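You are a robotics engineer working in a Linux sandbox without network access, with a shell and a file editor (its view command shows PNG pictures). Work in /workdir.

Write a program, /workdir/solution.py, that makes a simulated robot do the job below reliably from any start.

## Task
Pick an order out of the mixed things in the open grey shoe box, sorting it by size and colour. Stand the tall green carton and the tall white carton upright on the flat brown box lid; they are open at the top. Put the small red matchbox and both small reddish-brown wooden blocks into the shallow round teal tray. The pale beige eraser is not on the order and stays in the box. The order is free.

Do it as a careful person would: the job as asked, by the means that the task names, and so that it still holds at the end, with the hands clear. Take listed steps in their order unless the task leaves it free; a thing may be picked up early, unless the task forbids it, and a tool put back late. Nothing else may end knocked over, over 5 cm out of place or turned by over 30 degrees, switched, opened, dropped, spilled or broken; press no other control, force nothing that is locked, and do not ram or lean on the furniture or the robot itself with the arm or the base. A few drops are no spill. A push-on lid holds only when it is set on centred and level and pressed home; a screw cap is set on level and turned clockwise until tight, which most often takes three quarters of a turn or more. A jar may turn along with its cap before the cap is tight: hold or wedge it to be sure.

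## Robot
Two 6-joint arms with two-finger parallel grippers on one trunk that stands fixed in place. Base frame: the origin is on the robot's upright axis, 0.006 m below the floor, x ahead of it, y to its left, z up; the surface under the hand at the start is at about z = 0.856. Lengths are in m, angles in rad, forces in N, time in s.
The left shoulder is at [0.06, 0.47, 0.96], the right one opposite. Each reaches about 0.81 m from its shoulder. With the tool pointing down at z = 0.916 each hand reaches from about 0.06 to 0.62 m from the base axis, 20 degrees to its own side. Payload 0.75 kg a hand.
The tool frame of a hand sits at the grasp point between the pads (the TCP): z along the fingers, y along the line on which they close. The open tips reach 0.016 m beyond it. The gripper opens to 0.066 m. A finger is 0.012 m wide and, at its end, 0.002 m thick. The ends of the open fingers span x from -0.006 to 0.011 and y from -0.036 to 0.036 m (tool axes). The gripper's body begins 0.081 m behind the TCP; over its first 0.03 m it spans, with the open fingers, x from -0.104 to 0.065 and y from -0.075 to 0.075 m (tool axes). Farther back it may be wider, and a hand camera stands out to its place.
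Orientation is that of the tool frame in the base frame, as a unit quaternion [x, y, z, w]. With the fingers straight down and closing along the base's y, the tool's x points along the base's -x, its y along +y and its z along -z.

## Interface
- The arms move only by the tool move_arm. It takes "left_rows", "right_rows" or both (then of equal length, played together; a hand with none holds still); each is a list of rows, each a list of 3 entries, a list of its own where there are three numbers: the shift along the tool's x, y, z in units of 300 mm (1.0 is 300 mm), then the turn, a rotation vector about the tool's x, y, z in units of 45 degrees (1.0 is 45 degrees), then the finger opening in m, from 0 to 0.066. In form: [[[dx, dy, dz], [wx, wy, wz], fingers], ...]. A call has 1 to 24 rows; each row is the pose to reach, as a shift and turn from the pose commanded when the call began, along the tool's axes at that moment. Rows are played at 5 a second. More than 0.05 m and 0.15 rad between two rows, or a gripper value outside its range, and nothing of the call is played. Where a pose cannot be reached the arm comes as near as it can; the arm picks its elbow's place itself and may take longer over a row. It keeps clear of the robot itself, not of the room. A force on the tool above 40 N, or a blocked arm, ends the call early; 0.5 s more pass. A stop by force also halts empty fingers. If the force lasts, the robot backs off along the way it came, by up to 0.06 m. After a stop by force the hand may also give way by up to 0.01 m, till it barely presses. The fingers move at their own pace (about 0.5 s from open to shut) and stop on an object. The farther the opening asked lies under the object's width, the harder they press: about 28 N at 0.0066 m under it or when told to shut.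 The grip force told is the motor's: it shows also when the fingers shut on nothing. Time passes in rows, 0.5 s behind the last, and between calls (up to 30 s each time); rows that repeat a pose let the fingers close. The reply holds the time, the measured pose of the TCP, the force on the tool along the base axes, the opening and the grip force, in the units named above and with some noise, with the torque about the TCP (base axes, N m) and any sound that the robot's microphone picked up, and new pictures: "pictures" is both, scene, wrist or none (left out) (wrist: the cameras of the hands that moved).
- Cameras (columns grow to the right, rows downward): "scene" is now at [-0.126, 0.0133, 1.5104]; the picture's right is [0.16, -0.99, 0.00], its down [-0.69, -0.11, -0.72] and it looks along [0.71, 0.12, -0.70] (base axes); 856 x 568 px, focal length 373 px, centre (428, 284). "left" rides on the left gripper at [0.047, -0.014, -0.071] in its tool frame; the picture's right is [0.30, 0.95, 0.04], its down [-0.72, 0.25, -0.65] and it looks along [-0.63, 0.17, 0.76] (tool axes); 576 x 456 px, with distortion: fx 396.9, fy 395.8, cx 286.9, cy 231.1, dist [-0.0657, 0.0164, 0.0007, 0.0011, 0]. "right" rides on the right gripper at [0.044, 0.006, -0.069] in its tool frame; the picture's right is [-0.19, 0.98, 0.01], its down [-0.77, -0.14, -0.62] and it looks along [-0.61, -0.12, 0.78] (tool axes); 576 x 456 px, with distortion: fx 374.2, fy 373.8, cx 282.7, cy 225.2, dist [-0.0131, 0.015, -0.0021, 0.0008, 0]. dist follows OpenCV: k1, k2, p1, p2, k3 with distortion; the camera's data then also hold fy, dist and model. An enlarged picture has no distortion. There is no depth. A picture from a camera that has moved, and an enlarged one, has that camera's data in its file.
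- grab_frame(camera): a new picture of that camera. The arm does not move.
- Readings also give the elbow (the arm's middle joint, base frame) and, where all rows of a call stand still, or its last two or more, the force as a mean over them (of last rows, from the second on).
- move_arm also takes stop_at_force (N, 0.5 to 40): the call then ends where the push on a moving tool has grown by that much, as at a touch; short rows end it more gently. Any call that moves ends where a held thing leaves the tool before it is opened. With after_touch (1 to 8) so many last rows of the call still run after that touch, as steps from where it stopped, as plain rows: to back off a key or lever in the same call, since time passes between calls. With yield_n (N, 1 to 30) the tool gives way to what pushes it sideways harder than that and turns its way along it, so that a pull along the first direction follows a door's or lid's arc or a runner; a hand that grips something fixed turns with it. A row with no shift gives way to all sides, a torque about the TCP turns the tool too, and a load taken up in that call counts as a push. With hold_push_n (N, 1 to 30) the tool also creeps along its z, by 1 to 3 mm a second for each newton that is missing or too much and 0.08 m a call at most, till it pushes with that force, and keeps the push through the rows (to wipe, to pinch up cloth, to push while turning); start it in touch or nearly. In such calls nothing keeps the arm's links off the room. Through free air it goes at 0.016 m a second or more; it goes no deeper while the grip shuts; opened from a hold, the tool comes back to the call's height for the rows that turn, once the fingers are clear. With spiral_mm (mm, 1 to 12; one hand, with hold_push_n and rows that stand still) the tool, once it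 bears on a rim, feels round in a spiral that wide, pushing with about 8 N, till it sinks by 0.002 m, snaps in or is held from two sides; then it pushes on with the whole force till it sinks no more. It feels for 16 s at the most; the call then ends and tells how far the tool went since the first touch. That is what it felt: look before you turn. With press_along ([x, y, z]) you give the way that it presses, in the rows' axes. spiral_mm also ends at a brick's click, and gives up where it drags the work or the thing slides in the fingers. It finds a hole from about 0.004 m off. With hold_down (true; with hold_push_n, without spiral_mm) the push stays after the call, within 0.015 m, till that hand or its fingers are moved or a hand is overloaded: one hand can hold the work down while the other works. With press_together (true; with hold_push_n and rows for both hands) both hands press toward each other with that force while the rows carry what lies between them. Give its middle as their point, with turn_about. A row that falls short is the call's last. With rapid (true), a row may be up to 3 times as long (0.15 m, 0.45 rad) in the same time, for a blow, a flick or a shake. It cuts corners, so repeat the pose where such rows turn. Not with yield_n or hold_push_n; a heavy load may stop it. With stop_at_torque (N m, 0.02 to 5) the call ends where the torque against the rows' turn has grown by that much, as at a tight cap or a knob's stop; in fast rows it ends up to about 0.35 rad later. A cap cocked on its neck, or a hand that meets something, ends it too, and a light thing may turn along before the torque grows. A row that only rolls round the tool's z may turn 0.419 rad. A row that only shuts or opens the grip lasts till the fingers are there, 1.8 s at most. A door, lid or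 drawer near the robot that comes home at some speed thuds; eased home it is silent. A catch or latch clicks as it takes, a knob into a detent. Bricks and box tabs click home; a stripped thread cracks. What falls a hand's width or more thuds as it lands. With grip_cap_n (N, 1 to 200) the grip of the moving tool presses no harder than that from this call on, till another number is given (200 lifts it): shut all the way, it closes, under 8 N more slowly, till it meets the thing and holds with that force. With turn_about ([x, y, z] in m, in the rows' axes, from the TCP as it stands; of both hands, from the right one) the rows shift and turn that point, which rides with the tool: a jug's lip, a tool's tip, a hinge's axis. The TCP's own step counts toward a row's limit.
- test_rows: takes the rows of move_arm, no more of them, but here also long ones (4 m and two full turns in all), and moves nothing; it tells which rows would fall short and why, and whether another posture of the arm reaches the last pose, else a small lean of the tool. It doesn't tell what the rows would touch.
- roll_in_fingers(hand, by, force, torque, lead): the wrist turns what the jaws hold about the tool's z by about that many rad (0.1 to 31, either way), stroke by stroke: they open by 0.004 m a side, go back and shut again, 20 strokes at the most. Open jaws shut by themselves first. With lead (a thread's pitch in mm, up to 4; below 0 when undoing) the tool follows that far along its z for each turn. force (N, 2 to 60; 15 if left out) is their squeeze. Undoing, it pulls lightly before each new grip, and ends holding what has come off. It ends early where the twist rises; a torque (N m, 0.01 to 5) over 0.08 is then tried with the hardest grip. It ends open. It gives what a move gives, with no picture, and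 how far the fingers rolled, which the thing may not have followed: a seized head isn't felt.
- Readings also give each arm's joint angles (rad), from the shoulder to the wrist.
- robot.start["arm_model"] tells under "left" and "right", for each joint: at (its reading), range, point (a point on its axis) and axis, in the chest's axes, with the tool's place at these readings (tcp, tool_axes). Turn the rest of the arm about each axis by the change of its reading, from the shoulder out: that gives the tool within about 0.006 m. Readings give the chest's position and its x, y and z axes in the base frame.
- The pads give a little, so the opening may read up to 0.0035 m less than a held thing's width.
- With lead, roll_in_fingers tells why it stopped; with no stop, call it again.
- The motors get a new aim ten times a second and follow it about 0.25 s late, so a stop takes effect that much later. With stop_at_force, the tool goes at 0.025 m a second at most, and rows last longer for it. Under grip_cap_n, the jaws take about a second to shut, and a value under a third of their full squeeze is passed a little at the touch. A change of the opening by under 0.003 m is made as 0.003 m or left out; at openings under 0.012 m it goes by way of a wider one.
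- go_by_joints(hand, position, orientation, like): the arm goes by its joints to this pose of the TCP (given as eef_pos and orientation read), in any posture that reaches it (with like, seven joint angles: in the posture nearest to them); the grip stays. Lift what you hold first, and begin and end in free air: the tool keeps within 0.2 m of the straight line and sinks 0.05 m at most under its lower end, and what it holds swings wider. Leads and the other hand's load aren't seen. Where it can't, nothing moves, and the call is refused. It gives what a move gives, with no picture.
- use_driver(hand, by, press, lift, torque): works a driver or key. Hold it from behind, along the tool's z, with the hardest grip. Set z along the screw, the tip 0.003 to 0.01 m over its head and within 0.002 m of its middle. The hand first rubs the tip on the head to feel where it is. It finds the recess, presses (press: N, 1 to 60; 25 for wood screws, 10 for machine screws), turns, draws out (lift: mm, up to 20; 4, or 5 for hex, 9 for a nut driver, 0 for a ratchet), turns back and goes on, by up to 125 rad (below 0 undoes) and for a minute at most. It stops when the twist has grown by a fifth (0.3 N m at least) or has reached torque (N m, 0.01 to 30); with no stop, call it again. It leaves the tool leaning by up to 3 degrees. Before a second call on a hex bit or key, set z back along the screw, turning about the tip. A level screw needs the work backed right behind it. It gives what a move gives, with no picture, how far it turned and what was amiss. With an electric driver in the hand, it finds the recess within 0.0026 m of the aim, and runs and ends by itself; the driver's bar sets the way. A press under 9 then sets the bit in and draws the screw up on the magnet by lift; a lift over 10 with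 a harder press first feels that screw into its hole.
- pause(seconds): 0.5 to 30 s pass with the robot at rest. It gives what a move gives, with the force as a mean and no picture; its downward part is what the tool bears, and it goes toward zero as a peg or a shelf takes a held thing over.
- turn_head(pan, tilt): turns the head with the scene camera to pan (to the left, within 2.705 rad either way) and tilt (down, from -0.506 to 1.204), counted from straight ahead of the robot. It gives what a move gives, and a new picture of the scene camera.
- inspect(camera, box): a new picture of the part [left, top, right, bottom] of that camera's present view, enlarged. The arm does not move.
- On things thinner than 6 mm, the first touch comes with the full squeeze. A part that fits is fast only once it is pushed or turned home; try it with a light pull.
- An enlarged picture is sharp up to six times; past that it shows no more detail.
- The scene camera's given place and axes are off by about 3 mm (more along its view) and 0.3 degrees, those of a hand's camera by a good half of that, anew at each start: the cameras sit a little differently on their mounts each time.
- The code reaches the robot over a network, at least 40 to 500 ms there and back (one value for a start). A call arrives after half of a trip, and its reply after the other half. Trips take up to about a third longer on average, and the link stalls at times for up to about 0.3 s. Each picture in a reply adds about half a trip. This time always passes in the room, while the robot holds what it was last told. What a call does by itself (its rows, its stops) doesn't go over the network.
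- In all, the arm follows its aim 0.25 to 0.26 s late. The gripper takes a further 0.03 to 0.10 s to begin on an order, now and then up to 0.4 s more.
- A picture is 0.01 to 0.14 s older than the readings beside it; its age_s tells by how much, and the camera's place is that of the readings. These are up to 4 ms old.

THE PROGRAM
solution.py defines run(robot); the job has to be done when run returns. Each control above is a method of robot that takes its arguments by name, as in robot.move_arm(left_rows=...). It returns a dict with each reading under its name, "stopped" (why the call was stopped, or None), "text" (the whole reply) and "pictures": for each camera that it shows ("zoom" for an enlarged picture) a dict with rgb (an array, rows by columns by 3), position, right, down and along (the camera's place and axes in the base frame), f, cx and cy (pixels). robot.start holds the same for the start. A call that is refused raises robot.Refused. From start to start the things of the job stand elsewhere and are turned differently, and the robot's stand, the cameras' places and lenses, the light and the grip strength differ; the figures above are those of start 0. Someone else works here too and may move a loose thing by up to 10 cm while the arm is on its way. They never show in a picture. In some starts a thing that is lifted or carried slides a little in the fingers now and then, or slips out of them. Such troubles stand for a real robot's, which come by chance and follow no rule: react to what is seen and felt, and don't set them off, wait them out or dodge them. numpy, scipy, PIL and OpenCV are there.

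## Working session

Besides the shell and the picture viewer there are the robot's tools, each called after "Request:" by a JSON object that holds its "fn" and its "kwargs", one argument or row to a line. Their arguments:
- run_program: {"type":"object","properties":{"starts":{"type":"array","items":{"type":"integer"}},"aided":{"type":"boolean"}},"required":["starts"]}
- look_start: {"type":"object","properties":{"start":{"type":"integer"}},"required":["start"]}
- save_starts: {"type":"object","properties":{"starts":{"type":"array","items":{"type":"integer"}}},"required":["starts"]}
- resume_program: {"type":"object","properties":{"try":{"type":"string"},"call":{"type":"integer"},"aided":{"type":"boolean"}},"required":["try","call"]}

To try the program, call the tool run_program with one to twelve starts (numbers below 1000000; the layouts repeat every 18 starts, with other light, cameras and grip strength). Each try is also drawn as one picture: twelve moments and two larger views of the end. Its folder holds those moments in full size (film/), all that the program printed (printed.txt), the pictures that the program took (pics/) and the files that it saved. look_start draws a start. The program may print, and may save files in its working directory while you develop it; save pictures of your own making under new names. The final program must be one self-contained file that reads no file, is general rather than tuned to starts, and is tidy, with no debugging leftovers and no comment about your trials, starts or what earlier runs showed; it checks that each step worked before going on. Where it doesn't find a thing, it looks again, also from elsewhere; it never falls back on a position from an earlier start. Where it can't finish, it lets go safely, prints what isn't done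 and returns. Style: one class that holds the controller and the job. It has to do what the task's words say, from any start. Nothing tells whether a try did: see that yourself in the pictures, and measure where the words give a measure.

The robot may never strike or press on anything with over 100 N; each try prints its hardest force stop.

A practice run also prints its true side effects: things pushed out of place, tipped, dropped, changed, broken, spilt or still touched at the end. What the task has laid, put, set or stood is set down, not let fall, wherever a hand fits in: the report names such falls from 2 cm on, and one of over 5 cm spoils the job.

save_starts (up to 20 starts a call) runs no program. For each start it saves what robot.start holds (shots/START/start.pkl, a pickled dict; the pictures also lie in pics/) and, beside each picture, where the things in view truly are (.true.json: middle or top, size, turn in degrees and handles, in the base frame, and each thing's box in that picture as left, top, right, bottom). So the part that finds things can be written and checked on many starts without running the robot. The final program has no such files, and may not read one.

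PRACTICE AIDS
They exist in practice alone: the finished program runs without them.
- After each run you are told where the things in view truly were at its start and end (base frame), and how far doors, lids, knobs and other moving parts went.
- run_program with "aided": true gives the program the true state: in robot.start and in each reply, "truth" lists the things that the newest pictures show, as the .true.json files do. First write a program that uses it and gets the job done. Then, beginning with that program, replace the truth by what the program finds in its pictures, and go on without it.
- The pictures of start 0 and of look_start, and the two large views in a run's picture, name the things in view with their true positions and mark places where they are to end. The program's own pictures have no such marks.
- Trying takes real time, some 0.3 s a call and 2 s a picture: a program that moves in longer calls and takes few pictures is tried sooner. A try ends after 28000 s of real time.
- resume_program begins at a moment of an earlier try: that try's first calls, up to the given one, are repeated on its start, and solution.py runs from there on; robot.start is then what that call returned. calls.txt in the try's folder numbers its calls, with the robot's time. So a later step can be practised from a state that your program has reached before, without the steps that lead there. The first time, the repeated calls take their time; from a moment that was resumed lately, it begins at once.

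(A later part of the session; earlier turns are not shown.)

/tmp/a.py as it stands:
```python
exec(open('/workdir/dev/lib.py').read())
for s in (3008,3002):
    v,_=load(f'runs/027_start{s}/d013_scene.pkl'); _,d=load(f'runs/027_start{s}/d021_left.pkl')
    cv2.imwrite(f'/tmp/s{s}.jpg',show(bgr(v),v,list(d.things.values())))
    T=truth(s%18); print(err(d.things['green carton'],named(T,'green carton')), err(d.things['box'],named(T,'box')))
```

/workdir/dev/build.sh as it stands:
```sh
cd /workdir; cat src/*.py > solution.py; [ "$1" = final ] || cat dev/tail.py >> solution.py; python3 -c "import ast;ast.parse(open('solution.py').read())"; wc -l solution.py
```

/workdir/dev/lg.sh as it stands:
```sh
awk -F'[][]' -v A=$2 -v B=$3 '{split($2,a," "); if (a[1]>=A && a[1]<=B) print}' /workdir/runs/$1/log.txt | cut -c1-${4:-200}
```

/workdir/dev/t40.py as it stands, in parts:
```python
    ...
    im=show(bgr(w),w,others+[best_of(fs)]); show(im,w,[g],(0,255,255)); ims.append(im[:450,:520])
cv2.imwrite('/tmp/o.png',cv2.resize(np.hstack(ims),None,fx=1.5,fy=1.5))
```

Request:
{"fn": "run_program", "kwargs": {
  "starts": [5013,5014,5015,5016,5017,5018,5019,5020,5021,5023,5026,5030]
}}

```text
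start 5013: the program ran to its end; ended at 412 s after 185 calls; force stops 0; side effects: none; picture: runs/033_start5013/film.png
truly, at the start (base frame, m): pasta box middle [0.387, 0.129, 0.944], turned -178.0 degrees; box lid middle [0.35, 0.34, 0.861], turned -83.0 degrees; fragrant rice box middle [0.395, 0.041, 0.929], turned -160.0 degrees; matchbox middle [0.346, -0.039, 0.855], turned 97.0 degrees; teal lid top [0.448, -0.403, 0.847], turned -127.0 degrees; cedar block middle [0.471, -0.038, 0.857], turned 162.0 degrees; cedar block middle [0.405, -0.054, 0.857], turned 64.0 degrees; shoe box middle [0.396, 0.008, 0.904], turned -83.0 degrees; suede eraser middle [0.455, -0.106, 0.857], turned -83.0 degrees; tub lid middle [0.448, -0.403, 0.854], turned -127.0 degrees
truly, at the end (base frame, m): pasta box middle [0.351, 0.396, 0.975], turned -178.0 degrees; box lid middle [0.351, 0.34, 0.861], turned -83.0 degrees; fragrant rice box middle [0.361, 0.284, 0.96], turned -161.0 degrees; matchbox middle [0.425, -0.447, 0.855], turned 142.0 degrees; teal lid top [0.449, -0.403, 0.847], turned -127.0 degrees; cedar block middle [0.428, -0.371, 0.857], turned 144.0 degrees; cedar block middle [0.489, -0.401, 0.857], turned 34.0 degrees; tub lid middle [0.449, -0.403, 0.854], turned -127.0 degrees; serving spoon middle [0.637, -0.328, 0.91], turned -81.0 degrees; shoe tongue middle [0.711, 0.509, 0.97], turned to 0.1 degrees (shut 0.0, open 60.0); lace end middle [0.677, 0.526, 0.916]; lace end middle [0.686, 0.48, 0.915]; mesh scourer middle [0.662, -0.451, 0.889]
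truly, parts that move: shoe tongue turns from 0 (shut) to 60 (open) degrees: 0.1 at the start, -1.1 to 0.1 on the way, 0.1 at the end; left table drawer slides from 0 (shut) to 320 (open) mm: 0 at the start, 0 to 0 on the way, 0 at the end; right eyelet flap turns from 0 (shut) to 95 (open) degrees: -0.4 at the start, -0.4 to -0.4 on the way, -0.4 at the end; shoe tongue turns from 0 (shut) to 60 (open) degrees: -1.1 at the start, -1.1 to -1.1 on the way, -1.1 at the end; shoe tongue turns from 0 (shut) to 60 (open) degrees: -0.3 at the start, -0.3 to -0.3 on the way, -0.3 at the end; shoe tongue turns from 0 (shut) to 60 (open) degrees: 0.1 at the start, 0.1 to 0.1 on the way, 0.1 at the end; shoe tongue turns from 0 (shut) to 60 (open) degrees: 0 at the start, 0 to 0 on the way, 0 at the end; left eyelet flap turns from 0 (shut) to 95 (open) degrees: -0.5 at the start, -0.5 to -0.5 on the way, -0.5 at the end
[185] The order is complete.

start 5014: the program ran to its end; ended at 491 s after 218 calls; force stops 0; side effects: none; picture: runs/033_start5014/film.png
truly, at the start (base frame, m): pasta box middle [0.4, 0.042, 0.953], turned 179.0 degrees; box lid middle [0.37, 0.259, 0.869], turned -87.0 degrees; fragrant rice box middle [0.4, -0.041, 0.945], turned 172.0 degrees; matchbox middle [0.402, -0.114, 0.862], turned -114.0 degrees; teal lid top [0.412, -0.372, 0.855], turned -104.0 degrees; cedar block middle [0.468, -0.116, 0.865], turned -12.0 degrees; cedar block middle [0.339, -0.127, 0.865], turned 85.0 degrees; shoe box middle [0.395, -0.075, 0.911], turned -87.0 degrees; suede eraser middle [0.447, -0.192, 0.865], turned -87.0 degrees; tub lid middle [0.412, -0.372, 0.862], turned -104.0 degrees; lace end middle [0.684, -0.136, 0.908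]; shoe tongue middle [0.708, -0.115, 0.945], turned to -1.1 degrees (shut 0.0, open 60.0)
truly, at the end (base frame, m): pasta box middle [0.368, 0.314, 0.984], turned 178.0 degrees; box lid middle [0.37, 0.259, 0.869], turned -87.0 degrees; fragrant rice box middle [0.376, 0.201, 0.976], turned -173.0 degrees; matchbox middle [0.398, -0.413, 0.862], turned -84.0 degrees; teal lid top [0.415, -0.373, 0.855], turned -103.0 degrees; cedar block middle [0.455, -0.372, 0.865], turned -9.0 degrees; cedar block middle [0.398, -0.337, 0.865], turned 69.0 degrees; tub lid middle [0.415, -0.373, 0.862], turned -103.0 degrees; serving spoon middle [0.615, -0.424, 0.918], turned -85.0 degrees; steel bowl middle [0.7, -0.445, 0.977], turned -87.0 degrees; mesh scourer middle [0.633, -0.549, 0.896]; suede eraser middle [0.457, -0.178, 0.865], turned -87.0 degrees
truly, parts that move: shoe tongue turns from 0 (shut) to 60 (open) degrees: -1.1 at the start, -1.1 to 0.1 on the way, -1.1 at the end; upper cupboard door turns from 0 (shut) to 105 (open) degrees: 0 at the start, 0 to 0 on the way, 0 at the end; right eyelet flap turns from 0 (shut) to 95 (open) degrees: -0.4 at the start, -0.4 to -0.4 on the way, -0.4 at the end; left table drawer slides from 0 (shut) to 320 (open) mm: 0 at the start, 0 to 0 on the way, 0 at the end; shoe tongue turns from 0 (shut) to 60 (open) degrees: -1.1 at the start, -1.1 to -1.1 on the way, -1.1 at the end; shoe tongue turns from 0 (shut) to 60 (open) degrees: -0.2 at the start, -0.2 to -0.2 on the way, -0.2 at the end; shoe tongue turns from 0 (shut) to 60 (open) degrees: -1.1 at the start, -1.1 to -1.1 on the way, -1.1 at the end; shoe tongue turns from 0 (shut) to 60 (open) degrees: 0.1 at the start, 0.1 to 0.1 on the way, 0.1 at the end
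[218] The order is complete.

start 5015: the program ran to its end; ended at 485 s after 232 calls; force stops 0; side effects: none; picture: runs/033_start5015/film.png
truly, at the start (base frame, m): pasta box middle [0.368, -0.018, 0.948], turned 2.0 degrees; box lid middle [0.354, 0.204, 0.871], turned -86.0 degrees; fragrant rice box middle [0.394, -0.1, 0.945], turned -160.0 degrees; matchbox middle [0.331, -0.193, 0.864], turned -82.0 degrees; teal lid top [0.364, -0.43, 0.857], turned 88.0 degrees; cedar block middle [0.446, -0.173, 0.868], turned 165.0 degrees; cedar block middle [0.38, -0.181, 0.868], turned -95.0 degrees; suede eraser middle [0.436, -0.247, 0.867], turned -86.0 degrees; tub lid middle [0.364, -0.43, 0.864], turned 88.0 degrees; shoe box middle [0.383, -0.13, 0.913], turned -86.0 degrees; serving spoon middle [0.607, -0.477, 0.92], turned -84.0 degrees; drinking glass middle [0.682, -0.377, 0.908], turned -86.0 degrees; lace end middle [0.673, -0.188, 0.91]; left table drawer middle [0.429, 0.051, 0.753], slid to 0.0 (shut 0.0, open 0.32); shoe tongue middle [0.696, -0.167, 0.947], turned to -1.1 degrees (shut 0.0, open 60.0); wooden stirring paddle middle [0.689, -0.425, 0.919], turned -86.0 degrees
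truly, at the end (base frame, m): pasta box middle [0.352, 0.262, 0.978], turned 1.0 degrees; box lid middle [0.354, 0.204, 0.871], turned -86.0 degrees; fragrant rice box middle [0.365, 0.149, 0.976], turned -178.0 degrees; matchbox middle [0.345, -0.467, 0.864], turned -54.0 degrees; teal lid top [0.364, -0.431, 0.857], turned 88.0 degrees; cedar block middle [0.347, -0.393, 0.868], turned 178.0 degrees; cedar block middle [0.405, -0.429, 0.868], turned -109.0 degrees; tub lid middle [0.364, -0.431, 0.864], turned 88.0 degrees; serving spoon middle [0.607, -0.477, 0.92], turned -84.0 degrees; suede eraser middle [0.436, -0.267, 0.867], turned -87.0 degrees; steel bowl middle [0.693, -0.497, 0.979], turned -86.0 degrees; mesh scourer middle [0.626, -0.602, 0.898]; shoe box middle [0.384, -0.151, 0.913], turned -87.0 degrees; lace end middle [0.689, 0.374, 0.925]; drinking glass middle [0.682, -0.377, 0.908], turned -86.0 degrees
truly, parts that move: left table drawer slides from 0 (shut) to 320 (open) mm: 0 at the start, 0 to 0 on the way, 0 at the end; shoe tongue turns from 0 (shut) to 60 (open) degrees: -1.1 at the start, -1.1 to 0.1 on the way, -1.1 at the end; right eyelet flap turns from 0 (shut) to 95 (open) degrees: -0.6 at the start, -0.6 to -0.6 on the way, -0.6 at the end; shoe tongue turns from 0 (shut) to 60 (open) degrees: -1.1 at the start, -1.1 to -1.1 on the way, -1.1 at the end; shoe tongue turns from 0 (shut) to 60 (open) degrees: -0.3 at the start, -0.3 to -0.3 on the way, -0.3 at the end; shoe tongue turns from 0 (shut) to 60 (open) degrees: 0.1 at the start, 0.1 to 0.1 on the way, 0.1 at the end; shoe tongue turns from 0 (shut) to 60 (open) degrees: 0 at the start, 0 to 0 on the way, 0 at the end; left eyelet flap turns from 0 (shut) to 95 (open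) degrees: -0.6 at the start, -0.6 to -0.6 on the way, -0.6 at the end
[103] Setback: the white carton has slid down in the fingers
[232] The order is complete.

start 5016: the program ran to its end; ended at 522 s after 204 calls; force stops 0; side effects: none; picture: runs/033_start5016/film.png
truly, at the start (base frame, m): pasta box middle [0.337, 0.027, 0.944], turned -177.0 degrees; box lid middle [0.32, 0.233, 0.865], turned -89.0 degrees; fragrant rice box middle [0.34, -0.07, 0.934], turned 11.0 degrees; matchbox middle [0.333, -0.158, 0.858], turned -95.0 degrees; teal lid top [0.318, -0.442, 0.851], turned 24.0 degrees; cedar block middle [0.393, -0.128, 0.862], turned 177.0 degrees; cedar block middle [0.274, -0.157, 0.862], turned 87.0 degrees; shoe box middle [0.329, -0.101, 0.908], turned -89.0 degrees; suede eraser middle [0.375, -0.221, 0.861], turned -89.0 degrees; left table drawer middle [0.385, 0.077, 0.747], slid to 0.0 (shut 0.0, open 0.32); left sneaker's shoelace middle [0.587, 0.0, 0.876]; lace end middle [0.615, -0.176, 0.904]; shoe tongue middle [0.639, -0.156, 0.941], turned to -1.1 degrees (shut 0.0, open 60.0); tub lid middle [0.318, -0.442, 0.858], turned 24.0 degrees; drinking glass middle [0.613, -0.365, 0.902], turned -89.0 degrees; lace end middle [0.659, -0.117, 0.9]
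truly, at the end (base frame, m): pasta box middle [0.322, 0.286, 0.974], turned -178.0 degrees; box lid middle [0.32, 0.233, 0.865], turned -89.0 degrees; fragrant rice box middle [0.322, 0.174, 0.964], turned 10.0 degrees; matchbox middle [0.299, -0.41, 0.858], turned -95.0 degrees; teal lid top [0.32, -0.442, 0.851], turned 24.0 degrees; cedar block middle [0.365, -0.446, 0.862], turned 163.0 degrees; cedar block middle [0.302, -0.481, 0.862], turned 162.0 degrees; serving spoon middle [0.533, -0.461, 0.914], turned -87.0 degrees; tub lid middle [0.32, -0.442, 0.858], turned 24.0 degrees; steel bowl middle [0.617, -0.486, 0.974], turned -89.0 degrees; mesh scourer middle [0.545, -0.586, 0.893]; table spoon middle [0.548, -0.442, 0.87], turned -90.0 degrees; wooden stirring paddle middle [0.618, -0.414, 0.913], turned -89.0 degrees; drinking glass middle [0.613, -0.365, 0.902], turned -89.0 degrees; suede eraser middle [0.38, -0.204, 0.861], turned -89.0 degrees; plastic salad plate middle [0.687, -0.527, 0.963], turned -89.0 degrees
truly, parts that move: left table drawer slides from 0 (shut) to 320 (open) mm: 0 at the start, 0 to 0 on the way, 0 at the end; shoe tongue turns from 0 (shut) to 60 (open) degrees: -1.1 at the start, -1.1 to 0.1 on the way, -1.1 at the end; shoe tongue turns from 0 (shut) to 60 (open) degrees: -1.1 at the start, -1.1 to -1.1 on the way, -1.1 at the end; shoe tongue turns from 0 (shut) to 60 (open) degrees: 0.1 at the start, 0.1 to 0.1 on the way, 0.1 at the end; right eyelet flap turns from 0 (shut) to 95 (open) degrees: -0.6 at the start, -0.6 to -0.6 on the way, -0.6 at the end; shoe tongue turns from 0 (shut) to 60 (open) degrees: -0.3 at the start, -0.3 to -0.3 on the way, -0.3 at the end; shoe tongue turns from 0 (shut) to 60 (open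) degrees: -1.1 at the start, -1.1 to -1.1 on the way, -1.1 at the end; shoe tongue turns from 0 (shut) to 60 (open) degrees: 0 at the start, 0 to 0 on the way, 0 at the end
[204] The order is complete.

start 5017: the program ran to its end; ended at 433 s after 189 calls; force stops 0; side effects: none; picture: runs/033_start5017/film.png
truly, at the start (base frame, m): pasta box middle [0.472, 0.123, 0.952], turned -175.0 degrees; box lid middle [0.436, 0.348, 0.863], turned -85.0 degrees; fragrant rice box middle [0.474, 0.044, 0.934], turned -169.0 degrees; matchbox middle [0.484, -0.055, 0.857], turned 125.0 degrees; teal lid top [0.486, -0.373, 0.85], turned -179.0 degrees; cedar block middle [0.528, -0.018, 0.859], turned 109.0 degrees; shoe box middle [0.472, 0.008, 0.906], turned -85.0 degrees; suede eraser middle [0.527, -0.108, 0.86], turned -85.0 degrees; tub lid middle [0.486, -0.373, 0.856], turned -179.0 degrees
truly, at the end (base frame, m): pasta box middle [0.435, 0.4, 0.983], turned -160.0 degrees; box lid middle [0.436, 0.348, 0.863], turned -85.0 degrees; fragrant rice box middle [0.445, 0.289, 0.965], turned -154.0 degrees; matchbox middle [0.475, -0.412, 0.857], turned 139.0 degrees; teal lid top [0.487, -0.373, 0.85], turned -179.0 degrees; cedar block middle [0.539, -0.374, 0.859], turned 123.0 degrees; cedar block middle [0.475, -0.338, 0.859], turned -100.0 degrees; tub lid middle [0.487, -0.373, 0.856], turned -179.0 degrees
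truly, parts that move: shoe tongue turns from 0 (shut) to 60 (open) degrees: -1.1 at the start, -1.1 to 0.1 on the way, -1.1 at the end; left table drawer slides from 0 (shut) to 320 (open) mm: 0 at the start, 0 to 0 on the way, 0 at the end; right eyelet flap turns from 0 (shut) to 95 (open) degrees: -0.4 at the start, -0.4 to -0.4 on the way, -0.4 at the end; shoe tongue turns from 0 (shut) to 60 (open) degrees: -1.1 at the start, -1.1 to -1.1 on the way, -1.1 at the end; shoe tongue turns from 0 (shut) to 60 (open) degrees: -0.3 at the start, -0.3 to -0.3 on the way, -0.3 at the end; shoe tongue turns from 0 (shut) to 60 (open) degrees: 0.1 at the start, 0.1 to 0.1 on the way, 0.1 at the end; shoe tongue turns from 0 (shut) to 60 (open) degrees: 0 at the start, 0 to 0 on the way, 0 at the end; left eyelet flap turns from 0 (shut) to 95 (open) degrees: -0.6 at the start, -0.6 to -0.6 on the way, -0.6 at the end
[189] The order is complete.

start 5018: the program ran to its end; ended at 511 s after 217 calls; force stops 0; side effects: none; picture: runs/033_start5018/film.png
truly, at the start (base frame, m): pasta box middle [0.36, -0.016, 0.945], turned 167.0 degrees; box lid middle [0.384, 0.204, 0.863], turned -95.0 degrees; fragrant rice box middle [0.372, -0.099, 0.933], turned -2.0 degrees; matchbox middle [0.301, -0.163, 0.856], turned 72.0 degrees; teal lid top [0.327, -0.551, 0.849], turned 13.0 degrees; cedar block middle [0.436, -0.176, 0.859], turned -5.0 degrees; cedar block middle [0.374, -0.18, 0.859], turned -117.0 degrees; shoe box middle [0.361, -0.138, 0.905], turned -95.0 degrees; suede eraser middle [0.396, -0.262, 0.859], turned -94.0 degrees; left table drawer middle [0.433, 0.034, 0.744], slid to 0.0 (shut 0.0, open 0.32); tub lid middle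 [0.327, -0.551, 0.855], turned 13.0 degrees; lace end middle [0.639, -0.239, 0.901]; shoe tongue middle [0.665, -0.222, 0.938], turned to -1.1 degrees (shut 0.0, open 60.0); serving spoon middle [0.531, -0.515, 0.911], turned -92.0 degrees; drinking glass middle [0.62, -0.427, 0.9], turned -95.0 degrees; left sneaker's shoelace middle [0.62, -0.075, 0.873]
truly, at the end (base frame, m): pasta box middle [0.39, 0.258, 0.976], turned 167.0 degrees; box lid middle [0.384, 0.204, 0.863], turned -95.0 degrees; fragrant rice box middle [0.381, 0.145, 0.964], turned -2.0 degrees; matchbox middle [0.31, -0.516, 0.856], turned 42.0 degrees; teal lid top [0.328, -0.551, 0.849], turned 13.0 degrees; cedar block middle [0.312, -0.585, 0.86], turned 10.0 degrees; cedar block middle [0.377, -0.552, 0.86], turned -132.0 degrees; serving spoon middle [0.531, -0.515, 0.911], turned -92.0 degrees; tub lid middle [0.328, -0.551, 0.855], turned 13.0 degrees; steel bowl middle [0.613, -0.548, 0.971], turned -94.0 degrees; table spoon middle [0.548, -0.498, 0.868], turned -95.0 degrees; suede eraser middle [0.398, -0.259, 0.859], turned -95.0 degrees; mesh scourer middle [0.532, -0.641, 0.89]; fork middle [0.56, -0.492, 0.867], turned 86.0 degrees; drinking glass middle [0.62, -0.427, 0.9], turned -95.0 degrees; wooden stirring paddle middle [0.62, -0.476, 0.911], turned -94.0 degrees
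truly, parts that move: left table drawer slides from 0 (shut) to 320 (open) mm: 0 at the start, 0 to 0 on the way, 0 at the end; shoe tongue turns from 0 (shut) to 60 (open) degrees: -1.1 at the start, -1.1 to -1.1 on the way, -1.1 at the end; right eyelet flap turns from 0 (shut) to 95 (open) degrees: -0.4 at the start, -0.4 to -0.4 on the way, -0.4 at the end; shoe tongue turns from 0 (shut) to 60 (open) degrees: -1.1 at the start, -1.1 to -1.1 on the way, -1.1 at the end; shoe tongue turns from 0 (shut) to 60 (open) degrees: -0.3 at the start, -0.3 to -0.3 on the way, -0.3 at the end; shoe tongue turns from 0 (shut) to 60 (open) degrees: -1.1 at the start, -1.1 to -1.1 on the way, -1.1 at the end; shoe tongue turns from 0 (shut) to 60 (open) degrees: 0.1 at the start, 0.1 to 0.1 on the way, 0.1 at the end; shoe tongue turns from 0 (shut) to 60 (open) degrees: 0 at the start, 0 to 0 on the way, 0 at the end
[217] The order is complete.

start 5019: the program ran to its end; ended at 492 s after 216 calls; force stops 0; side effects: none; picture: runs/033_start5019/film.png
truly, at the start (base frame, m): pasta box middle [0.406, 0.18, 0.957], turned -171.0 degrees; box lid middle [0.378, 0.394, 0.868], turned -87.0 degrees; fragrant rice box middle [0.4, 0.098, 0.943], turned 5.0 degrees; matchbox middle [0.35, 0.017, 0.861], turned 93.0 degrees; teal lid top [0.436, -0.362, 0.854], turned -115.0 degrees; cedar block middle [0.461, 0.022, 0.863], turned -68.0 degrees; cedar block middle [0.403, 0.026, 0.863], turned -84.0 degrees; shoe box middle [0.403, 0.06, 0.91], turned -87.0 degrees; suede eraser middle [0.455, -0.057, 0.864], turned -87.0 degrees; left table drawer middle [0.451, 0.242, 0.75], slid to 0.0 (shut 0.0, open 0.32); tub lid middle [0.436, -0.362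, 0.86], turned -115.0 degrees; left sneaker's shoelace middle [0.663, 0.145, 0.878]; lace end middle [0.692, -0.001, 0.906]
truly, at the end (base frame, m): pasta box middle [0.376, 0.451, 0.987], turned -156.0 degrees; box lid middle [0.378, 0.394, 0.868], turned -87.0 degrees; fragrant rice box middle [0.381, 0.336, 0.973], turned 20.0 degrees; matchbox middle [0.421, -0.401, 0.861], turned 154.0 degrees; teal lid top [0.439, -0.362, 0.854], turned -114.0 degrees; cedar block middle [0.428, -0.325, 0.863], turned -83.0 degrees; cedar block middle [0.482, -0.361, 0.863], turned -101.0 degrees; tub lid middle [0.439, -0.362, 0.86], turned -114.0 degrees; serving spoon middle [0.623, -0.289, 0.916], turned -85.0 degrees; mesh scourer middle [0.641, -0.414, 0.895]
truly, parts that move: left table drawer slides from 0 (shut) to 320 (open) mm: 0 at the start, 0 to 0 on the way, 0 at the end; shoe tongue turns from 0 (shut) to 60 (open) degrees: -1.1 at the start, -1.1 to 0.1 on the way, -1.1 at the end; right eyelet flap turns from 0 (shut) to 95 (open) degrees: -0.4 at the start, -0.4 to -0.4 on the way, -0.4 at the end; shoe tongue turns from 0 (shut) to 60 (open) degrees: -1.1 at the start, -1.1 to -1.1 on the way, -1.1 at the end; shoe tongue turns from 0 (shut) to 60 (open) degrees: -0.3 at the start, -0.3 to -0.3 on the way, -0.3 at the end; shoe tongue turns from 0 (shut) to 60 (open) degrees: 0.1 at the start, 0.1 to 0.1 on the way, 0.1 at the end; shoe tongue turns from 0 (shut) to 60 (open) degrees: 0 at the start, 0 to 0 on the way, 0 at the end; left eyelet flap turns from 0 (shut) to 95 (open) degrees: -0.6 at the start, -0.6 to -0.6 on the way, -0.6 at the end
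[216] The order is complete.

start 5020: the program ran to its end; ended at 487 s after 215 calls; force stops 0; side effects: none; picture: runs/033_start5020/film.png
truly, at the start (base frame, m): pasta box middle [0.402, 0.031, 0.942], turned 177.0 degrees; box lid middle [0.375, 0.246, 0.866], turned -87.0 degrees; fragrant rice box middle [0.405, -0.05, 0.933], turned -165.0 degrees; matchbox middle [0.471, -0.133, 0.859], turned -8.0 degrees; teal lid top [0.423, -0.427, 0.852], turned -108.0 degrees; cedar block middle [0.41, -0.144, 0.863], turned -72.0 degrees; cedar block middle [0.348, -0.155, 0.863], turned -87.0 degrees; suede eraser middle [0.453, -0.206, 0.862], turned -87.0 degrees; shoe box middle [0.4, -0.088, 0.908], turned -87.0 degrees; tub lid middle [0.423, -0.427, 0.859], turned -108.0 degrees; lace end middle [0.69, -0.149, 0.905]; shoe tongue middle [0.713, -0.128, 0.942], turned to -1.1 degrees (shut 0.0, open 60.0); serving spoon middle [0.621, -0.438, 0.915], turned -85.0 degrees; drinking glass middle [0.697, -0.338, 0.903], turned -87.0 degrees; wooden stirring paddle middle [0.704, -0.387, 0.914], turned -87.0 degrees; steel bowl middle [0.706, -0.459, 0.974], turned -87.0 degrees
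truly, at the end (base frame, m): pasta box middle [0.377, 0.298, 0.973], turned 176.0 degrees; box lid middle [0.375, 0.246, 0.866], turned -87.0 degrees; fragrant rice box middle [0.381, 0.186, 0.964], turned 180.0 degrees; matchbox middle [0.476, -0.425, 0.859], turned -8.0 degrees; teal lid top [0.425, -0.426, 0.852], turned -108.0 degrees; cedar block middle [0.403, -0.386, 0.863], turned -71.0 degrees; cedar block middle [0.405, -0.464, 0.863], turned -132.0 degrees; tub lid middle [0.425, -0.426, 0.859], turned -108.0 degrees; serving spoon middle [0.621, -0.438, 0.915], turned -85.0 degrees; steel bowl middle [0.706, -0.459, 0.974], turned -87.0 degrees; suede eraser middle [0.453, -0.205, 0.862], turned -87.0 degrees; mesh scourer middle [0.639, -0.562, 0.893]
truly, parts that move: shoe tongue turns from 0 (shut) to 60 (open) degrees: -1.1 at the start, -1.1 to 0.1 on the way, -1.1 at the end; left table drawer slides from 0 (shut) to 320 (open) mm: 0 at the start, 0 to 0 on the way, 0 at the end; right eyelet flap turns from 0 (shut) to 95 (open) degrees: -0.4 at the start, -0.4 to -0.4 on the way, -0.4 at the end; shoe tongue turns from 0 (shut) to 60 (open) degrees: -1.1 at the start, -1.1 to -1.1 on the way, -1.1 at the end; shoe tongue turns from 0 (shut) to 60 (open) degrees: -0.2 at the start, -0.2 to -0.2 on the way, -0.2 at the end; shoe tongue turns from 0 (shut) to 60 (open) degrees: 0.1 at the start, 0.1 to 0.1 on the way, 0.1 at the end; shoe tongue turns from 0 (shut) to 60 (open) degrees: 0 at the start, 0 to 0 on the way, 0 at the end; shoe tongue turns from 0 (shut) to 60 (open) degrees: -1.1 at the start, -1.1 to -1.1 on the way, -1.1 at the end
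[215] The order is complete.

start 5021: the program ran to its end; ended at 563 s after 226 calls; force stops 0; side effects: none; picture: runs/033_start5021/film.png
truly, at the start (base frame, m): pasta box middle [0.347, -0.057, 0.956], turned -20.0 degrees; box lid middle [0.349, 0.164, 0.872], turned -92.0 degrees; fragrant rice box middle [0.349, -0.139, 0.95], turned 178.0 degrees; teal lid top [0.327, -0.471, 0.858], turned -112.0 degrees; cedar block middle [0.409, -0.224, 0.869], turned 70.0 degrees; cedar block middle [0.346, -0.211, 0.869], turned -150.0 degrees; suede eraser middle [0.383, -0.293, 0.868], turned -92.0 degrees; tub lid middle [0.327, -0.471, 0.865], turned -112.0 degrees; serving spoon middle [0.529, -0.54, 0.921], turned -90.0 degrees; drinking glass middle [0.614, -0.448, 0.91], turned -92.0 degrees; fork middle [0.556, -0.515, 0.876], turned 89.0 degrees; steel bowl middle [0.611, -0.569, 0.981], turned -92.0 degrees; wooden stirring paddle middle [0.616, -0.497, 0.92], turned -92.0 degrees; lace end middle [0.624, -0.259, 0.911]; shoe tongue middle [0.65, -0.241, 0.948], turned to -1.1 degrees (shut 0.0, open 60.0); shoe box middle [0.342, -0.171, 0.915], turned -92.0 degrees
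truly, at the end (base frame, m): pasta box middle [0.349, 0.219, 0.987], turned -20.0 degrees; box lid middle [0.349, 0.164, 0.872], turned -92.0 degrees; fragrant rice box middle [0.346, 0.079, 0.981], turned -151.0 degrees; matchbox middle [0.31, -0.436, 0.865], turned -121.0 degrees; teal lid top [0.328, -0.471, 0.858], turned -112.0 degrees; cedar block middle [0.308, -0.508, 0.869], turned 145.0 degrees; cedar block middle [0.368, -0.471, 0.869], turned -134.0 degrees; tub lid middle [0.328, -0.471, 0.865], turned -112.0 degrees; serving spoon middle [0.529, -0.54, 0.921], turned -90.0 degrees; steel bowl middle [0.611, -0.569, 0.981], turned -92.0 degrees; suede eraser middle [0.384, -0.301, 0.868], turned -92.0 degrees; table spoon middle [0.544, -0.522, 0.878], turned -93.0 degrees; plastic tumbler middle [0.613, -0.569, 0.937], turned -92.0 degrees; fork middle [0.556, -0.515, 0.876], turned 89.0 degrees; drinking glass middle [0.614, -0.448, 0.91], turned -92.0 degrees; wooden stirring paddle middle [0.616, -0.497, 0.92], turned -92.0 degrees
truly, parts that move: shoe tongue turns from 0 (shut) to 60 (open) degrees: -1.1 at the start, -1.1 to -0.3 on the way, -1.1 at the end; shoe tongue turns from 0 (shut) to 60 (open) degrees: -1.1 at the start, -1.1 to -1.1 on the way, -1.1 at the end; shoe tongue turns from 0 (shut) to 60 (open) degrees: -1.1 at the start, -1.1 to -1.1 on the way, -1.1 at the end; left table drawer slides from 0 (shut) to 320 (open) mm: 0 at the start, 0 to 0 on the way, 0 at the end; right eyelet flap turns from 0 (shut) to 95 (open) degrees: -0.4 at the start, -0.4 to -0.4 on the way, -0.4 at the end; left eyelet flap turns from 0 (shut) to 95 (open) degrees: -0.5 at the start, -0.5 to -0.5 on the way, -0.5 at the end; shoe tongue turns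 from 0 (shut) to 60 (open) degrees: -0.3 at the start, -0.3 to -0.3 on the way, -0.3 at the end; right table drawer slides from 0 (shut) to 320 (open) mm: 0 at the start, 0 to 0 on the way, 0 at the end
[99] Setback: the right arm stopped: stopped in row 5 (right hand): the held thing left the tool; the co
[120] Setback: the right arm stopped: stopped in row 7 (right hand): the held thing left the tool; the co
[226] The order is complete.

start 5023: the program ran to its end; ended at 520 s after 215 calls; force stops 0; side effects: none; picture: runs/033_start5023/film.png
truly, at the start (base frame, m): pasta box middle [0.376, 0.097, 0.945], turned -8.0 degrees; box lid middle [0.378, 0.312, 0.869], turned -94.0 degrees; fragrant rice box middle [0.36, 0.012, 0.946], turned 3.0 degrees; matchbox middle [0.431, -0.054, 0.862], turned -145.0 degrees; teal lid top [0.362, -0.369, 0.855], turned -19.0 degrees; cedar block middle [0.375, -0.068, 0.866], turned 91.0 degrees; cedar block middle [0.307, -0.075, 0.866], turned 81.0 degrees; shoe box middle [0.361, -0.026, 0.912], turned -93.0 degrees; suede eraser middle [0.399, -0.149, 0.865], turned -93.0 degrees; left table drawer middle [0.43, 0.148, 0.751], slid to 0.0 (shut 0.0, open 0.32); tub lid middle [0.362, -0.369, 0.862], turned -19.0 degrees; lace end middle [0.641, -0.121, 0.908]; shoe tongue middle [0.667, -0.103, 0.945], turned to -1.1 degrees (shut 0.0, open 60.0); left sneaker's shoelace middle [0.627, 0.038, 0.88]; lace end middle [0.689, -0.065, 0.904]; drinking glass middle [0.626, -0.309, 0.906], turned -93.0 degrees
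truly, at the end (base frame, m): pasta box middle [0.384, 0.369, 0.976], turned 9.0 degrees; box lid middle [0.378, 0.312, 0.869], turned -94.0 degrees; fragrant rice box middle [0.373, 0.259, 0.977], turned 2.0 degrees; matchbox middle [0.346, -0.395, 0.862], turned -122.0 degrees; teal lid top [0.365, -0.368, 0.855], turned -19.0 degrees; cedar block middle [0.41, -0.362, 0.866], turned 76.0 degrees; cedar block middle [0.344, -0.33, 0.866], turned 83.0 degrees; serving spoon middle [0.539, -0.399, 0.918], turned -91.0 degrees; tub lid middle [0.365, -0.368, 0.862], turned -19.0 degrees; steel bowl middle [0.621, -0.43, 0.977], turned -93.0 degrees; mesh scourer middle [0.542, -0.525, 0.897]; plastic tumbler middle [0.623, -0.43, 0.934], turned -93.0 degrees; table spoon middle [0.555, -0.382, 0.874], turned -94.0 degrees; fork middle [0.567, -0.375, 0.873], turned 88.0 degrees; plastic salad plate middle [0.688, -0.476, 0.967], turned -93.0 degrees; wooden stirring paddle middle [0.627, -0.358, 0.917], turned -93.0 degrees
truly, parts that move: left table drawer slides from 0 (shut) to 320 (open) mm: 0 at the start, 0 to 0 on the way, 0 at the end; shoe tongue turns from 0 (shut) to 60 (open) degrees: -1.1 at the start, -1.1 to 0.1 on the way, -1.1 at the end; right table drawer slides from 0 (shut) to 320 (open) mm: 0 at the start, 0 to 0 on the way, 0 at the end; left eyelet flap turns from 0 (shut) to 95 (open) degrees: -0.6 at the start, -0.6 to -0.6 on the way, -0.6 at the end; right eyelet flap turns from 0 (shut) to 95 (open) degrees: -0.4 at the start, -0.4 to -0.4 on the way, -0.4 at the end; shoe tongue turns from 0 (shut) to 60 (open) degrees: -1.1 at the start, -1.1 to -1.1 on the way, -1.1 at the end; shoe tongue turns from 0 (shut) to 60 (open) degrees: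 -1.1 at the start, -1.1 to -1.1 on the way, -1.1 at the end
[67] Setback: the white carton has slid down in the fingers
[215] The order is complete.

start 5026: the program ran to its end; ended at 531 s after 216 calls; force stops 0; side effects: none; picture: runs/033_start5026/film.png
truly, at the start (base frame, m): pasta box middle [0.386, 0.029, 0.943], turned -166.0 degrees; box lid middle [0.377, 0.257, 0.86], turned -89.0 degrees; fragrant rice box middle [0.391, -0.041, 0.933], turned 15.0 degrees; matchbox middle [0.33, -0.124, 0.853], turned 146.0 degrees; teal lid top [0.362, -0.378, 0.846], turned 166.0 degrees; cedar block middle [0.448, -0.128, 0.855], turned 41.0 degrees; cedar block middle [0.394, -0.117, 0.855], turned -94.0 degrees; shoe box middle [0.389, -0.078, 0.902], turned -89.0 degrees; suede eraser middle [0.436, -0.197, 0.856], turned -89.0 degrees; tub lid middle [0.362, -0.378, 0.852], turned 166.0 degrees; left table drawer middle [0.444, 0.102, 0.742], slid to 0.0 (shut 0.0, open 0.32); lace end middle [0.675, -0.15, 0.898]; left sneaker's shoelace middle [0.644, 0.017, 0.87]; shoe tongue middle [0.7, -0.13, 0.935], turned to -1.1 degrees (shut 0.0, open 60.0)
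truly, at the end (base frame, m): pasta box middle [0.375, 0.314, 0.974], turned -165.0 degrees; box lid middle [0.377, 0.257, 0.86], turned -89.0 degrees; fragrant rice box middle [0.373, 0.198, 0.964], turned 15.0 degrees; matchbox middle [0.342, -0.414, 0.853], turned 111.0 degrees; teal lid top [0.366, -0.375, 0.846], turned 165.0 degrees; cedar block middle [0.345, -0.341, 0.855], turned 18.0 degrees; cedar block middle [0.409, -0.38, 0.855], turned -109.0 degrees; tub lid middle [0.366, -0.375, 0.852], turned 165.0 degrees; serving spoon middle [0.595, -0.435, 0.908], turned -87.0 degrees; steel bowl middle [0.679, -0.46, 0.968], turned -89.0 degrees; mesh scourer middle [0.608, -0.561, 0.887]; suede eraser middle [0.438, -0.187, 0.856], turned -89.0 degrees
truly, parts that move: left table drawer slides from 0 (shut) to 320 (open) mm: 0 at the start, 0 to 0 on the way, 0 at the end; shoe tongue turns from 0 (shut) to 60 (open) degrees: -1.1 at the start, -1.1 to 0.1 on the way, -1.1 at the end; left eyelet flap turns from 0 (shut) to 95 (open) degrees: -0.5 at the start, -0.5 to -0.5 on the way, -0.5 at the end; right eyelet flap turns from 0 (shut) to 95 (open) degrees: -0.4 at the start, -0.4 to -0.4 on the way, -0.4 at the end; shoe tongue turns from 0 (shut) to 60 (open) degrees: -1.1 at the start, -1.1 to -1.1 on the way, -1.1 at the end; shoe tongue turns from 0 (shut) to 60 (open) degrees: -0.3 at the start, -0.3 to -0.3 on the way, -0.3 at the end; shoe tongue turns from 0 (shut) to 60 (open) degrees: -1.1 at the start, -1.1 to -1.1 on the way, -1.1 at the end; shoe tongue turns from 0 (shut) to 60 (open) degrees: 0.1 at the start, 0.1 to 0.1 on the way, 0.1 at the end
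[216] The order is complete.

start 5030: the program ran to its end; ended at 450 s after 187 calls; force stops 0; side effects: none; picture: runs/033_start5030/film.png
truly, at the start (base frame, m): pasta box middle [0.42, 0.125, 0.952], turned -13.0 degrees; box lid middle [0.442, 0.354, 0.864], turned -94.0 degrees; fragrant rice box middle [0.414, 0.048, 0.929], turned 160.0 degrees; matchbox middle [0.355, -0.018, 0.857], turned 78.0 degrees; teal lid top [0.397, -0.364, 0.85], turned -175.0 degrees; cedar block middle [0.412, -0.036, 0.86], turned -158.0 degrees; cedar block middle [0.484, -0.017, 0.86], turned 123.0 degrees; shoe box middle [0.41, 0.01, 0.906], turned -96.0 degrees; suede eraser middle [0.443, -0.114, 0.86], turned -96.0 degrees; tub lid middle [0.397, -0.364, 0.857], turned -175.0 degrees; left table drawer middle [0.485, 0.182, 0.746], slid to 0.0 (shut 0.0, open 0.32); lace end middle [0.686, -0.095, 0.903]
truly, at the end (base frame, m): pasta box middle [0.44, 0.403, 0.983], turned 17.0 degrees; box lid middle [0.443, 0.354, 0.864], turned -94.0 degrees; fragrant rice box middle [0.44, 0.261, 0.959], turned 175.0 degrees; matchbox middle [0.378, -0.327, 0.857], turned 78.0 degrees; teal lid top [0.4, -0.363, 0.85], turned -175.0 degrees; cedar block middle [0.442, -0.364, 0.86], turned -127.0 degrees; cedar block middle [0.386, -0.398, 0.86], turned 142.0 degrees; serving spoon middle [0.573, -0.369, 0.913], turned -94.0 degrees; tub lid middle [0.4, -0.363, 0.857], turned -175.0 degrees; mesh scourer middle [0.571, -0.495, 0.891]; steel bowl middle [0.654, -0.403, 0.972], turned -96.0 degrees; plastic salad plate middle [0.718, -0.452, 0.962], turned -96.0 degrees
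truly, parts that move: left table drawer slides from 0 (shut) to 320 (open) mm: 0 at the start, 0 to 0 on the way, 0 at the end; right table drawer slides from 0 (shut) to 320 (open) mm: 0 at the start, 0 to 0 on the way, 0 at the end; shoe tongue turns from 0 (shut) to 60 (open) degrees: -1.1 at the start, -1.1 to 0.1 on the way, -1.1 at the end; right eyelet flap turns from 0 (shut) to 95 (open) degrees: -0.4 at the start, -0.4 to -0.4 on the way, -0.4 at the end; shoe tongue turns from 0 (shut) to 60 (open) degrees: 0.1 at the start, 0.1 to 0.1 on the way, 0.1 at the end; shoe tongue turns from 0 (shut) to 60 (open) degrees: 0 at the start, 0 to 0 on the way, 0 at the end; left eyelet flap turns from 0 (shut) to 95 (open) degrees: -0.6 at the start, -0.6 to -0.6 on the way, -0.6 at the end; shoe tongue turns from 0 (shut) to 60 (open) degrees: -1.1 at the start, -1.1 to -1.1 on the way, -1.1 at the end
[187] The order is complete.
```

```bash
cd /workdir && python - <<'EOF'
import glob,cv2,numpy as np
ims=[]
for d in sorted(glob.glob('runs/033_*')):
    im=cv2.imread(sorted(glob.glob(d+'/film/*.png'))[-1]); h,w=im.shape[:2]
    im=cv2.resize(im[int(.25*h):int(.75*h),int(.08*w):int(.88*w)],(520,216)); cv2.putText(im,d[-4:],(4,16),0,.55,(0,0,255),2); ims.append(im)
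cv2.imwrite('/tmp/o.png',np.vstack([np.hstack(ims[i:i+3]) for i in range(0,12,3)]))
EOF
bash dev/lg.sh 033_start5023 46 72 150; echo; bash dev/lg.sh 033_start5015 78 106 150
```

```text
[ 46 108] anchor left [ 2  0 -6] 
[ 47 108] around False 0.82 0.77 0.82 0.80 0.84
[ 47 108] PLAN 0.5 left white carton g0.4 w52/66 [180   0  42] off[ -9   0 145] back[ 0  0 91] -> lid[374 262 881] tw0
[ 51 124]   align [-2 -2 -3 -2 -7  1] 0.56
[ 51 124] again white carton[359  16 849] y3 s[125  52 184] m0.78 shift [ 0  0 -1]
[ 52 127]   l [ 350   14 1068] lag [ 0 -1 -2] F [ 2 -4  6] M 0.02 w 66
[ 53 129]   l [ 350   15 1054] lag [ 0 -1 -1] F [  6 -22   6] M -0.27 w 66
[ 54 130]   l [ 350   15 1038] lag [ 0  0 -2] F [  8 -24   5] M -0.24 w 66
[ 55 132]   l [ 350   16 1024] lag [0 0 0] F [  7 -22   4] M -0.24 w 66
[ 56 134]   l [ 350   16 1011] lag [0 1 1] F [  3 -12   4] M -0.24 w 66
[ 57 136]   l [350  15 995] lag [0 0 1] F [ 0 -4  6] M -0.26 w 66
[ 58 138]   fingers left 0 0.0505 19.3
[ 59 141]   l [ 350   18 1036] lag [0 1 8] F [ -1   4 -13] M 0.16 w 45
[ 60 143]   l [ 350   16 1037] lag [ 0  0 -3] F [ -8  23 -13] M 0.35 w 45
[ 61 144]   l [ 350   16 1038] lag [-1  1 -2] F [ -6  13 -11] M -0.08 w 45
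[ 62 146]   l [ 349   15 1038] lag [-2  0  3] F [  5 -22   7] M -0.39 w 45
[ 63 148]   l [ 349   14 1036] lag [-2 -1  6] F [-1 -7  6] M -0.16 w 45
[ 64 150]   l [ 350   15 1036] lag [-1 -1 11] F [  0 -14  17] M -0.37 w 45
[ 66 153]   fingers left 0.066 0.066 0.1
[ 67 156]   l [ 350   14 1126] lag [ 1 -1  0] F [ 2 -6 -2] M -0.13 w 66
[ 67 156] PRINT Setback: the white carton has slid down in the fingers
[ 71 170] anchor left [ 2  0 -6] 
[ 72 170] around False 0.84 0.78 0.81 0.80 0.87
[ 72 170] PLAN 0.7 left white carton g0.7 w52/66 [180   0  60] off[-10   0 142] back[-54   0  94] -> lid[374 262 881] tw0

[ 81 172] anchor right [ 2  0 -6] 
[ 82 172] around False 0.77 0.85 0.86 0.73 0.87
[ 82 172] PLAN 0.8 left white carton g0.6 w49/66 [180   0  60] off[-10   0 136] back[-54   0  94] -> lid[357 155 891] tw0
[ 86 188]   align [ 0 -1  2 -1  2 -7] 0.71
[ 86 188] again white carton[357 -20 859] y4 s[117  49 177] m0.74 shift [1 0 0]
[ 87 191]   l [ 302  -24 1071] lag [ 0 -1 -2] F [0 4 2] M 0.05 w 66
[ 88 192]   l [ 310  -23 1056] lag [-1  0 -1] F [-1 -5  6] M -0.22 w 66
[ 89 194]   l [ 319  -23 1037] lag [-1  0 -5] F [ 0 -9  4] M -0.23 w 66
[ 90 196]   l [ 329  -21 1024] lag [ 0  0 -2] F [-1  3  4] M -0.19 w 66
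[ 91 197]   l [ 338  -21 1009] lag [ 0  0 -1] F [ 0 -4  6] M -0.23 w 66
[ 92 199]   l [347 -20 992] lag [ 0  0 -3] F [-1 -6  5] M -0.21 w 66
[ 93 201]   fingers left 0 0.0486 21.6
[ 94 203]   l [ 346  -17 1036] lag [1 0 7] F [ 3 -8 -9] M 0.2 w 43
[ 95 205]   l [ 347  -20 1040] lag [ 0  0 -3] F [-4 16 -8] M 0.01 w 43
[ 96 206]   l [ 346  -20 1040] lag [ 0  0 -4] F [ 0 -3 -7] M -0.11 w 43
[ 97 208]   l [ 346  -20 1037] lag [ 0  0 -2] F [  3 -21  -1] M -0.21 w 43
[ 98 209]   l [ 347  -21 1036] lag [0 0 2] F [  0 -23   5] M -0.37 w 43
[ 99 211]   l [ 346  -22 1035] lag [-1 -1  7] F [-2  0  6] M -0.07 w 43
[100 213]   l [ 347  -21 1035] lag [ 0 -1 11] F [-3  7  7] M -0.12 w 43
[102 215]   fingers left 0.066 0.0655 0.0
[103 218]   l [ 292  -27 1127] lag [ 0 -1 -2] F [ 1 -4 -5] M 0.08 w 66
[103 218] PRINT Setback: the white carton has slid down in the fingers
```

View /tmp/o.png

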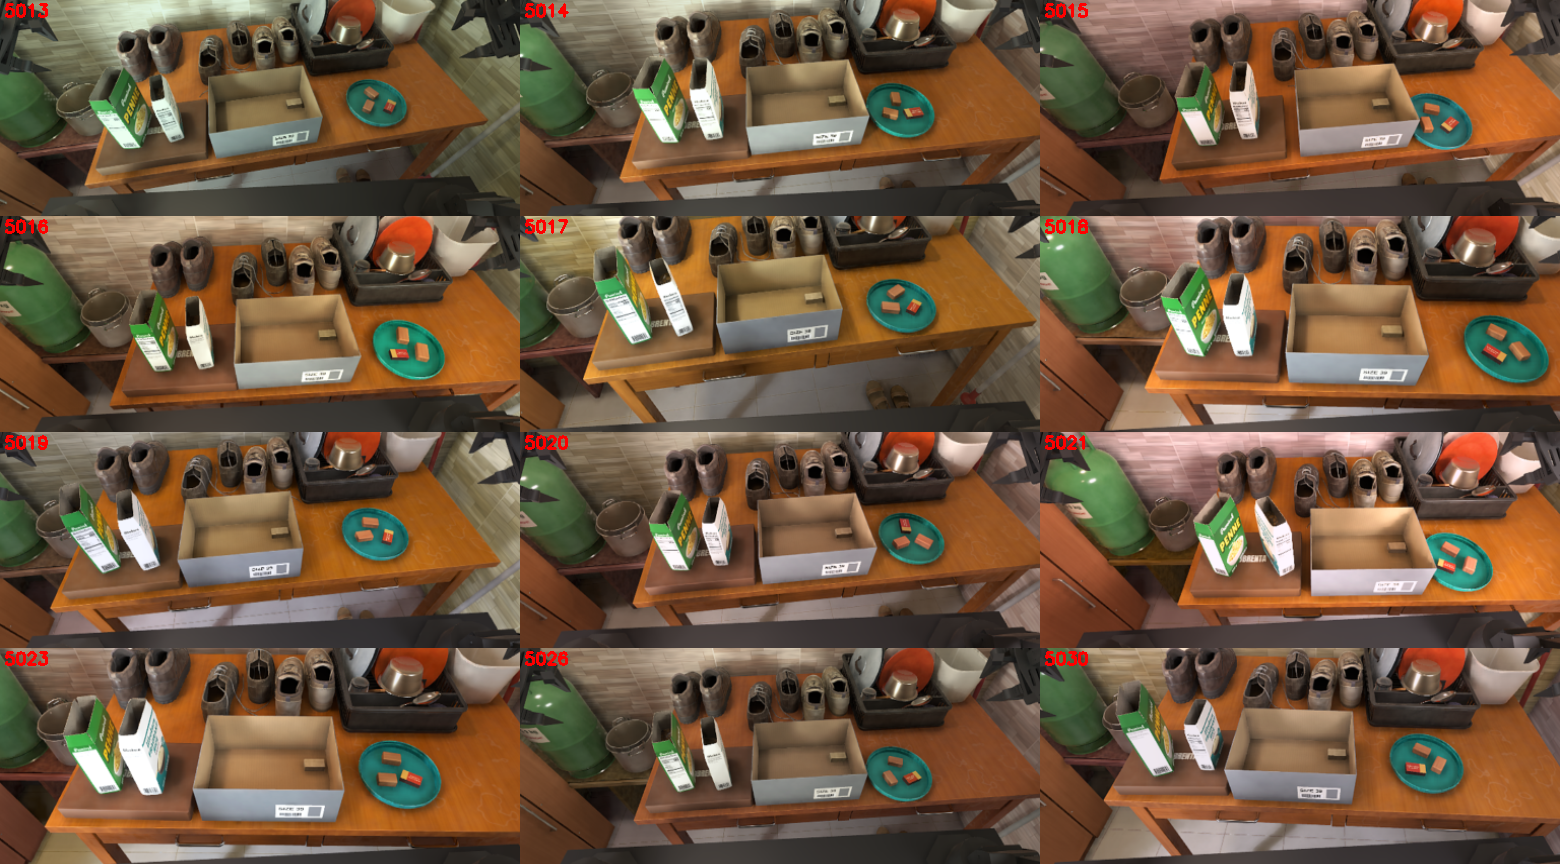

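```bash
cd /workdir && bash dev/build.sh final && cp solution.py dev/solution_034_final.py && awk 'length>120' solution.py | wc -l && python -m py_compile solution.py && (python -m pyflakes solution.py 2>&1 | head -5); grep -n "open(\|pickle\|imwrite\|truth\|DEV" solution.py; grep -n -A22 "def relocate" solution.py
```

```text
1658 solution.py
0
python3.13: No module named pyflakes
1281:    def relocate(self, view, name):
1282-        """Looks for a large thing anew if a picture does not show it in its place; tells whether it has moved."""
1283-        thing = self.things[name]
1284-        others = [other for other in self.things.values() if other is not thing]
1285-        thing.match = match_of(view, thing, others)
1286-        if thing.match > WELL_SEEN:
1287-            return False
1288-        grounds = [places_around(thing.position, (0.14, 0.14), thing)]
1289-        if name in CARTONS:
1290-            beside = self.places_beside("lid", thing)
1291-            grounds = [self.places_on("box", thing), self.places_on("lid", thing),
1292-                       beside[norm(beside - thing.position) < 0.12]]
1293-        found = find_moved(view, thing, grounds, others)
1294-        if found.match < max(SEEN, thing.match + 0.08):
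1295-            return False
1296-        thing.match, moved = found.match, displacement(found, thing)
1297-        if name in CARTONS and moved < 0.022:
1298-            return False  # From afar a carton is not placed any better than that.
1299-        self.things[name] = found
1300-        return moved > 0.015
1301-
1302-    def look_around(self, held=None):
1303-        """Checks with the scene camera where the large things are; tells whether any has moved."""
```

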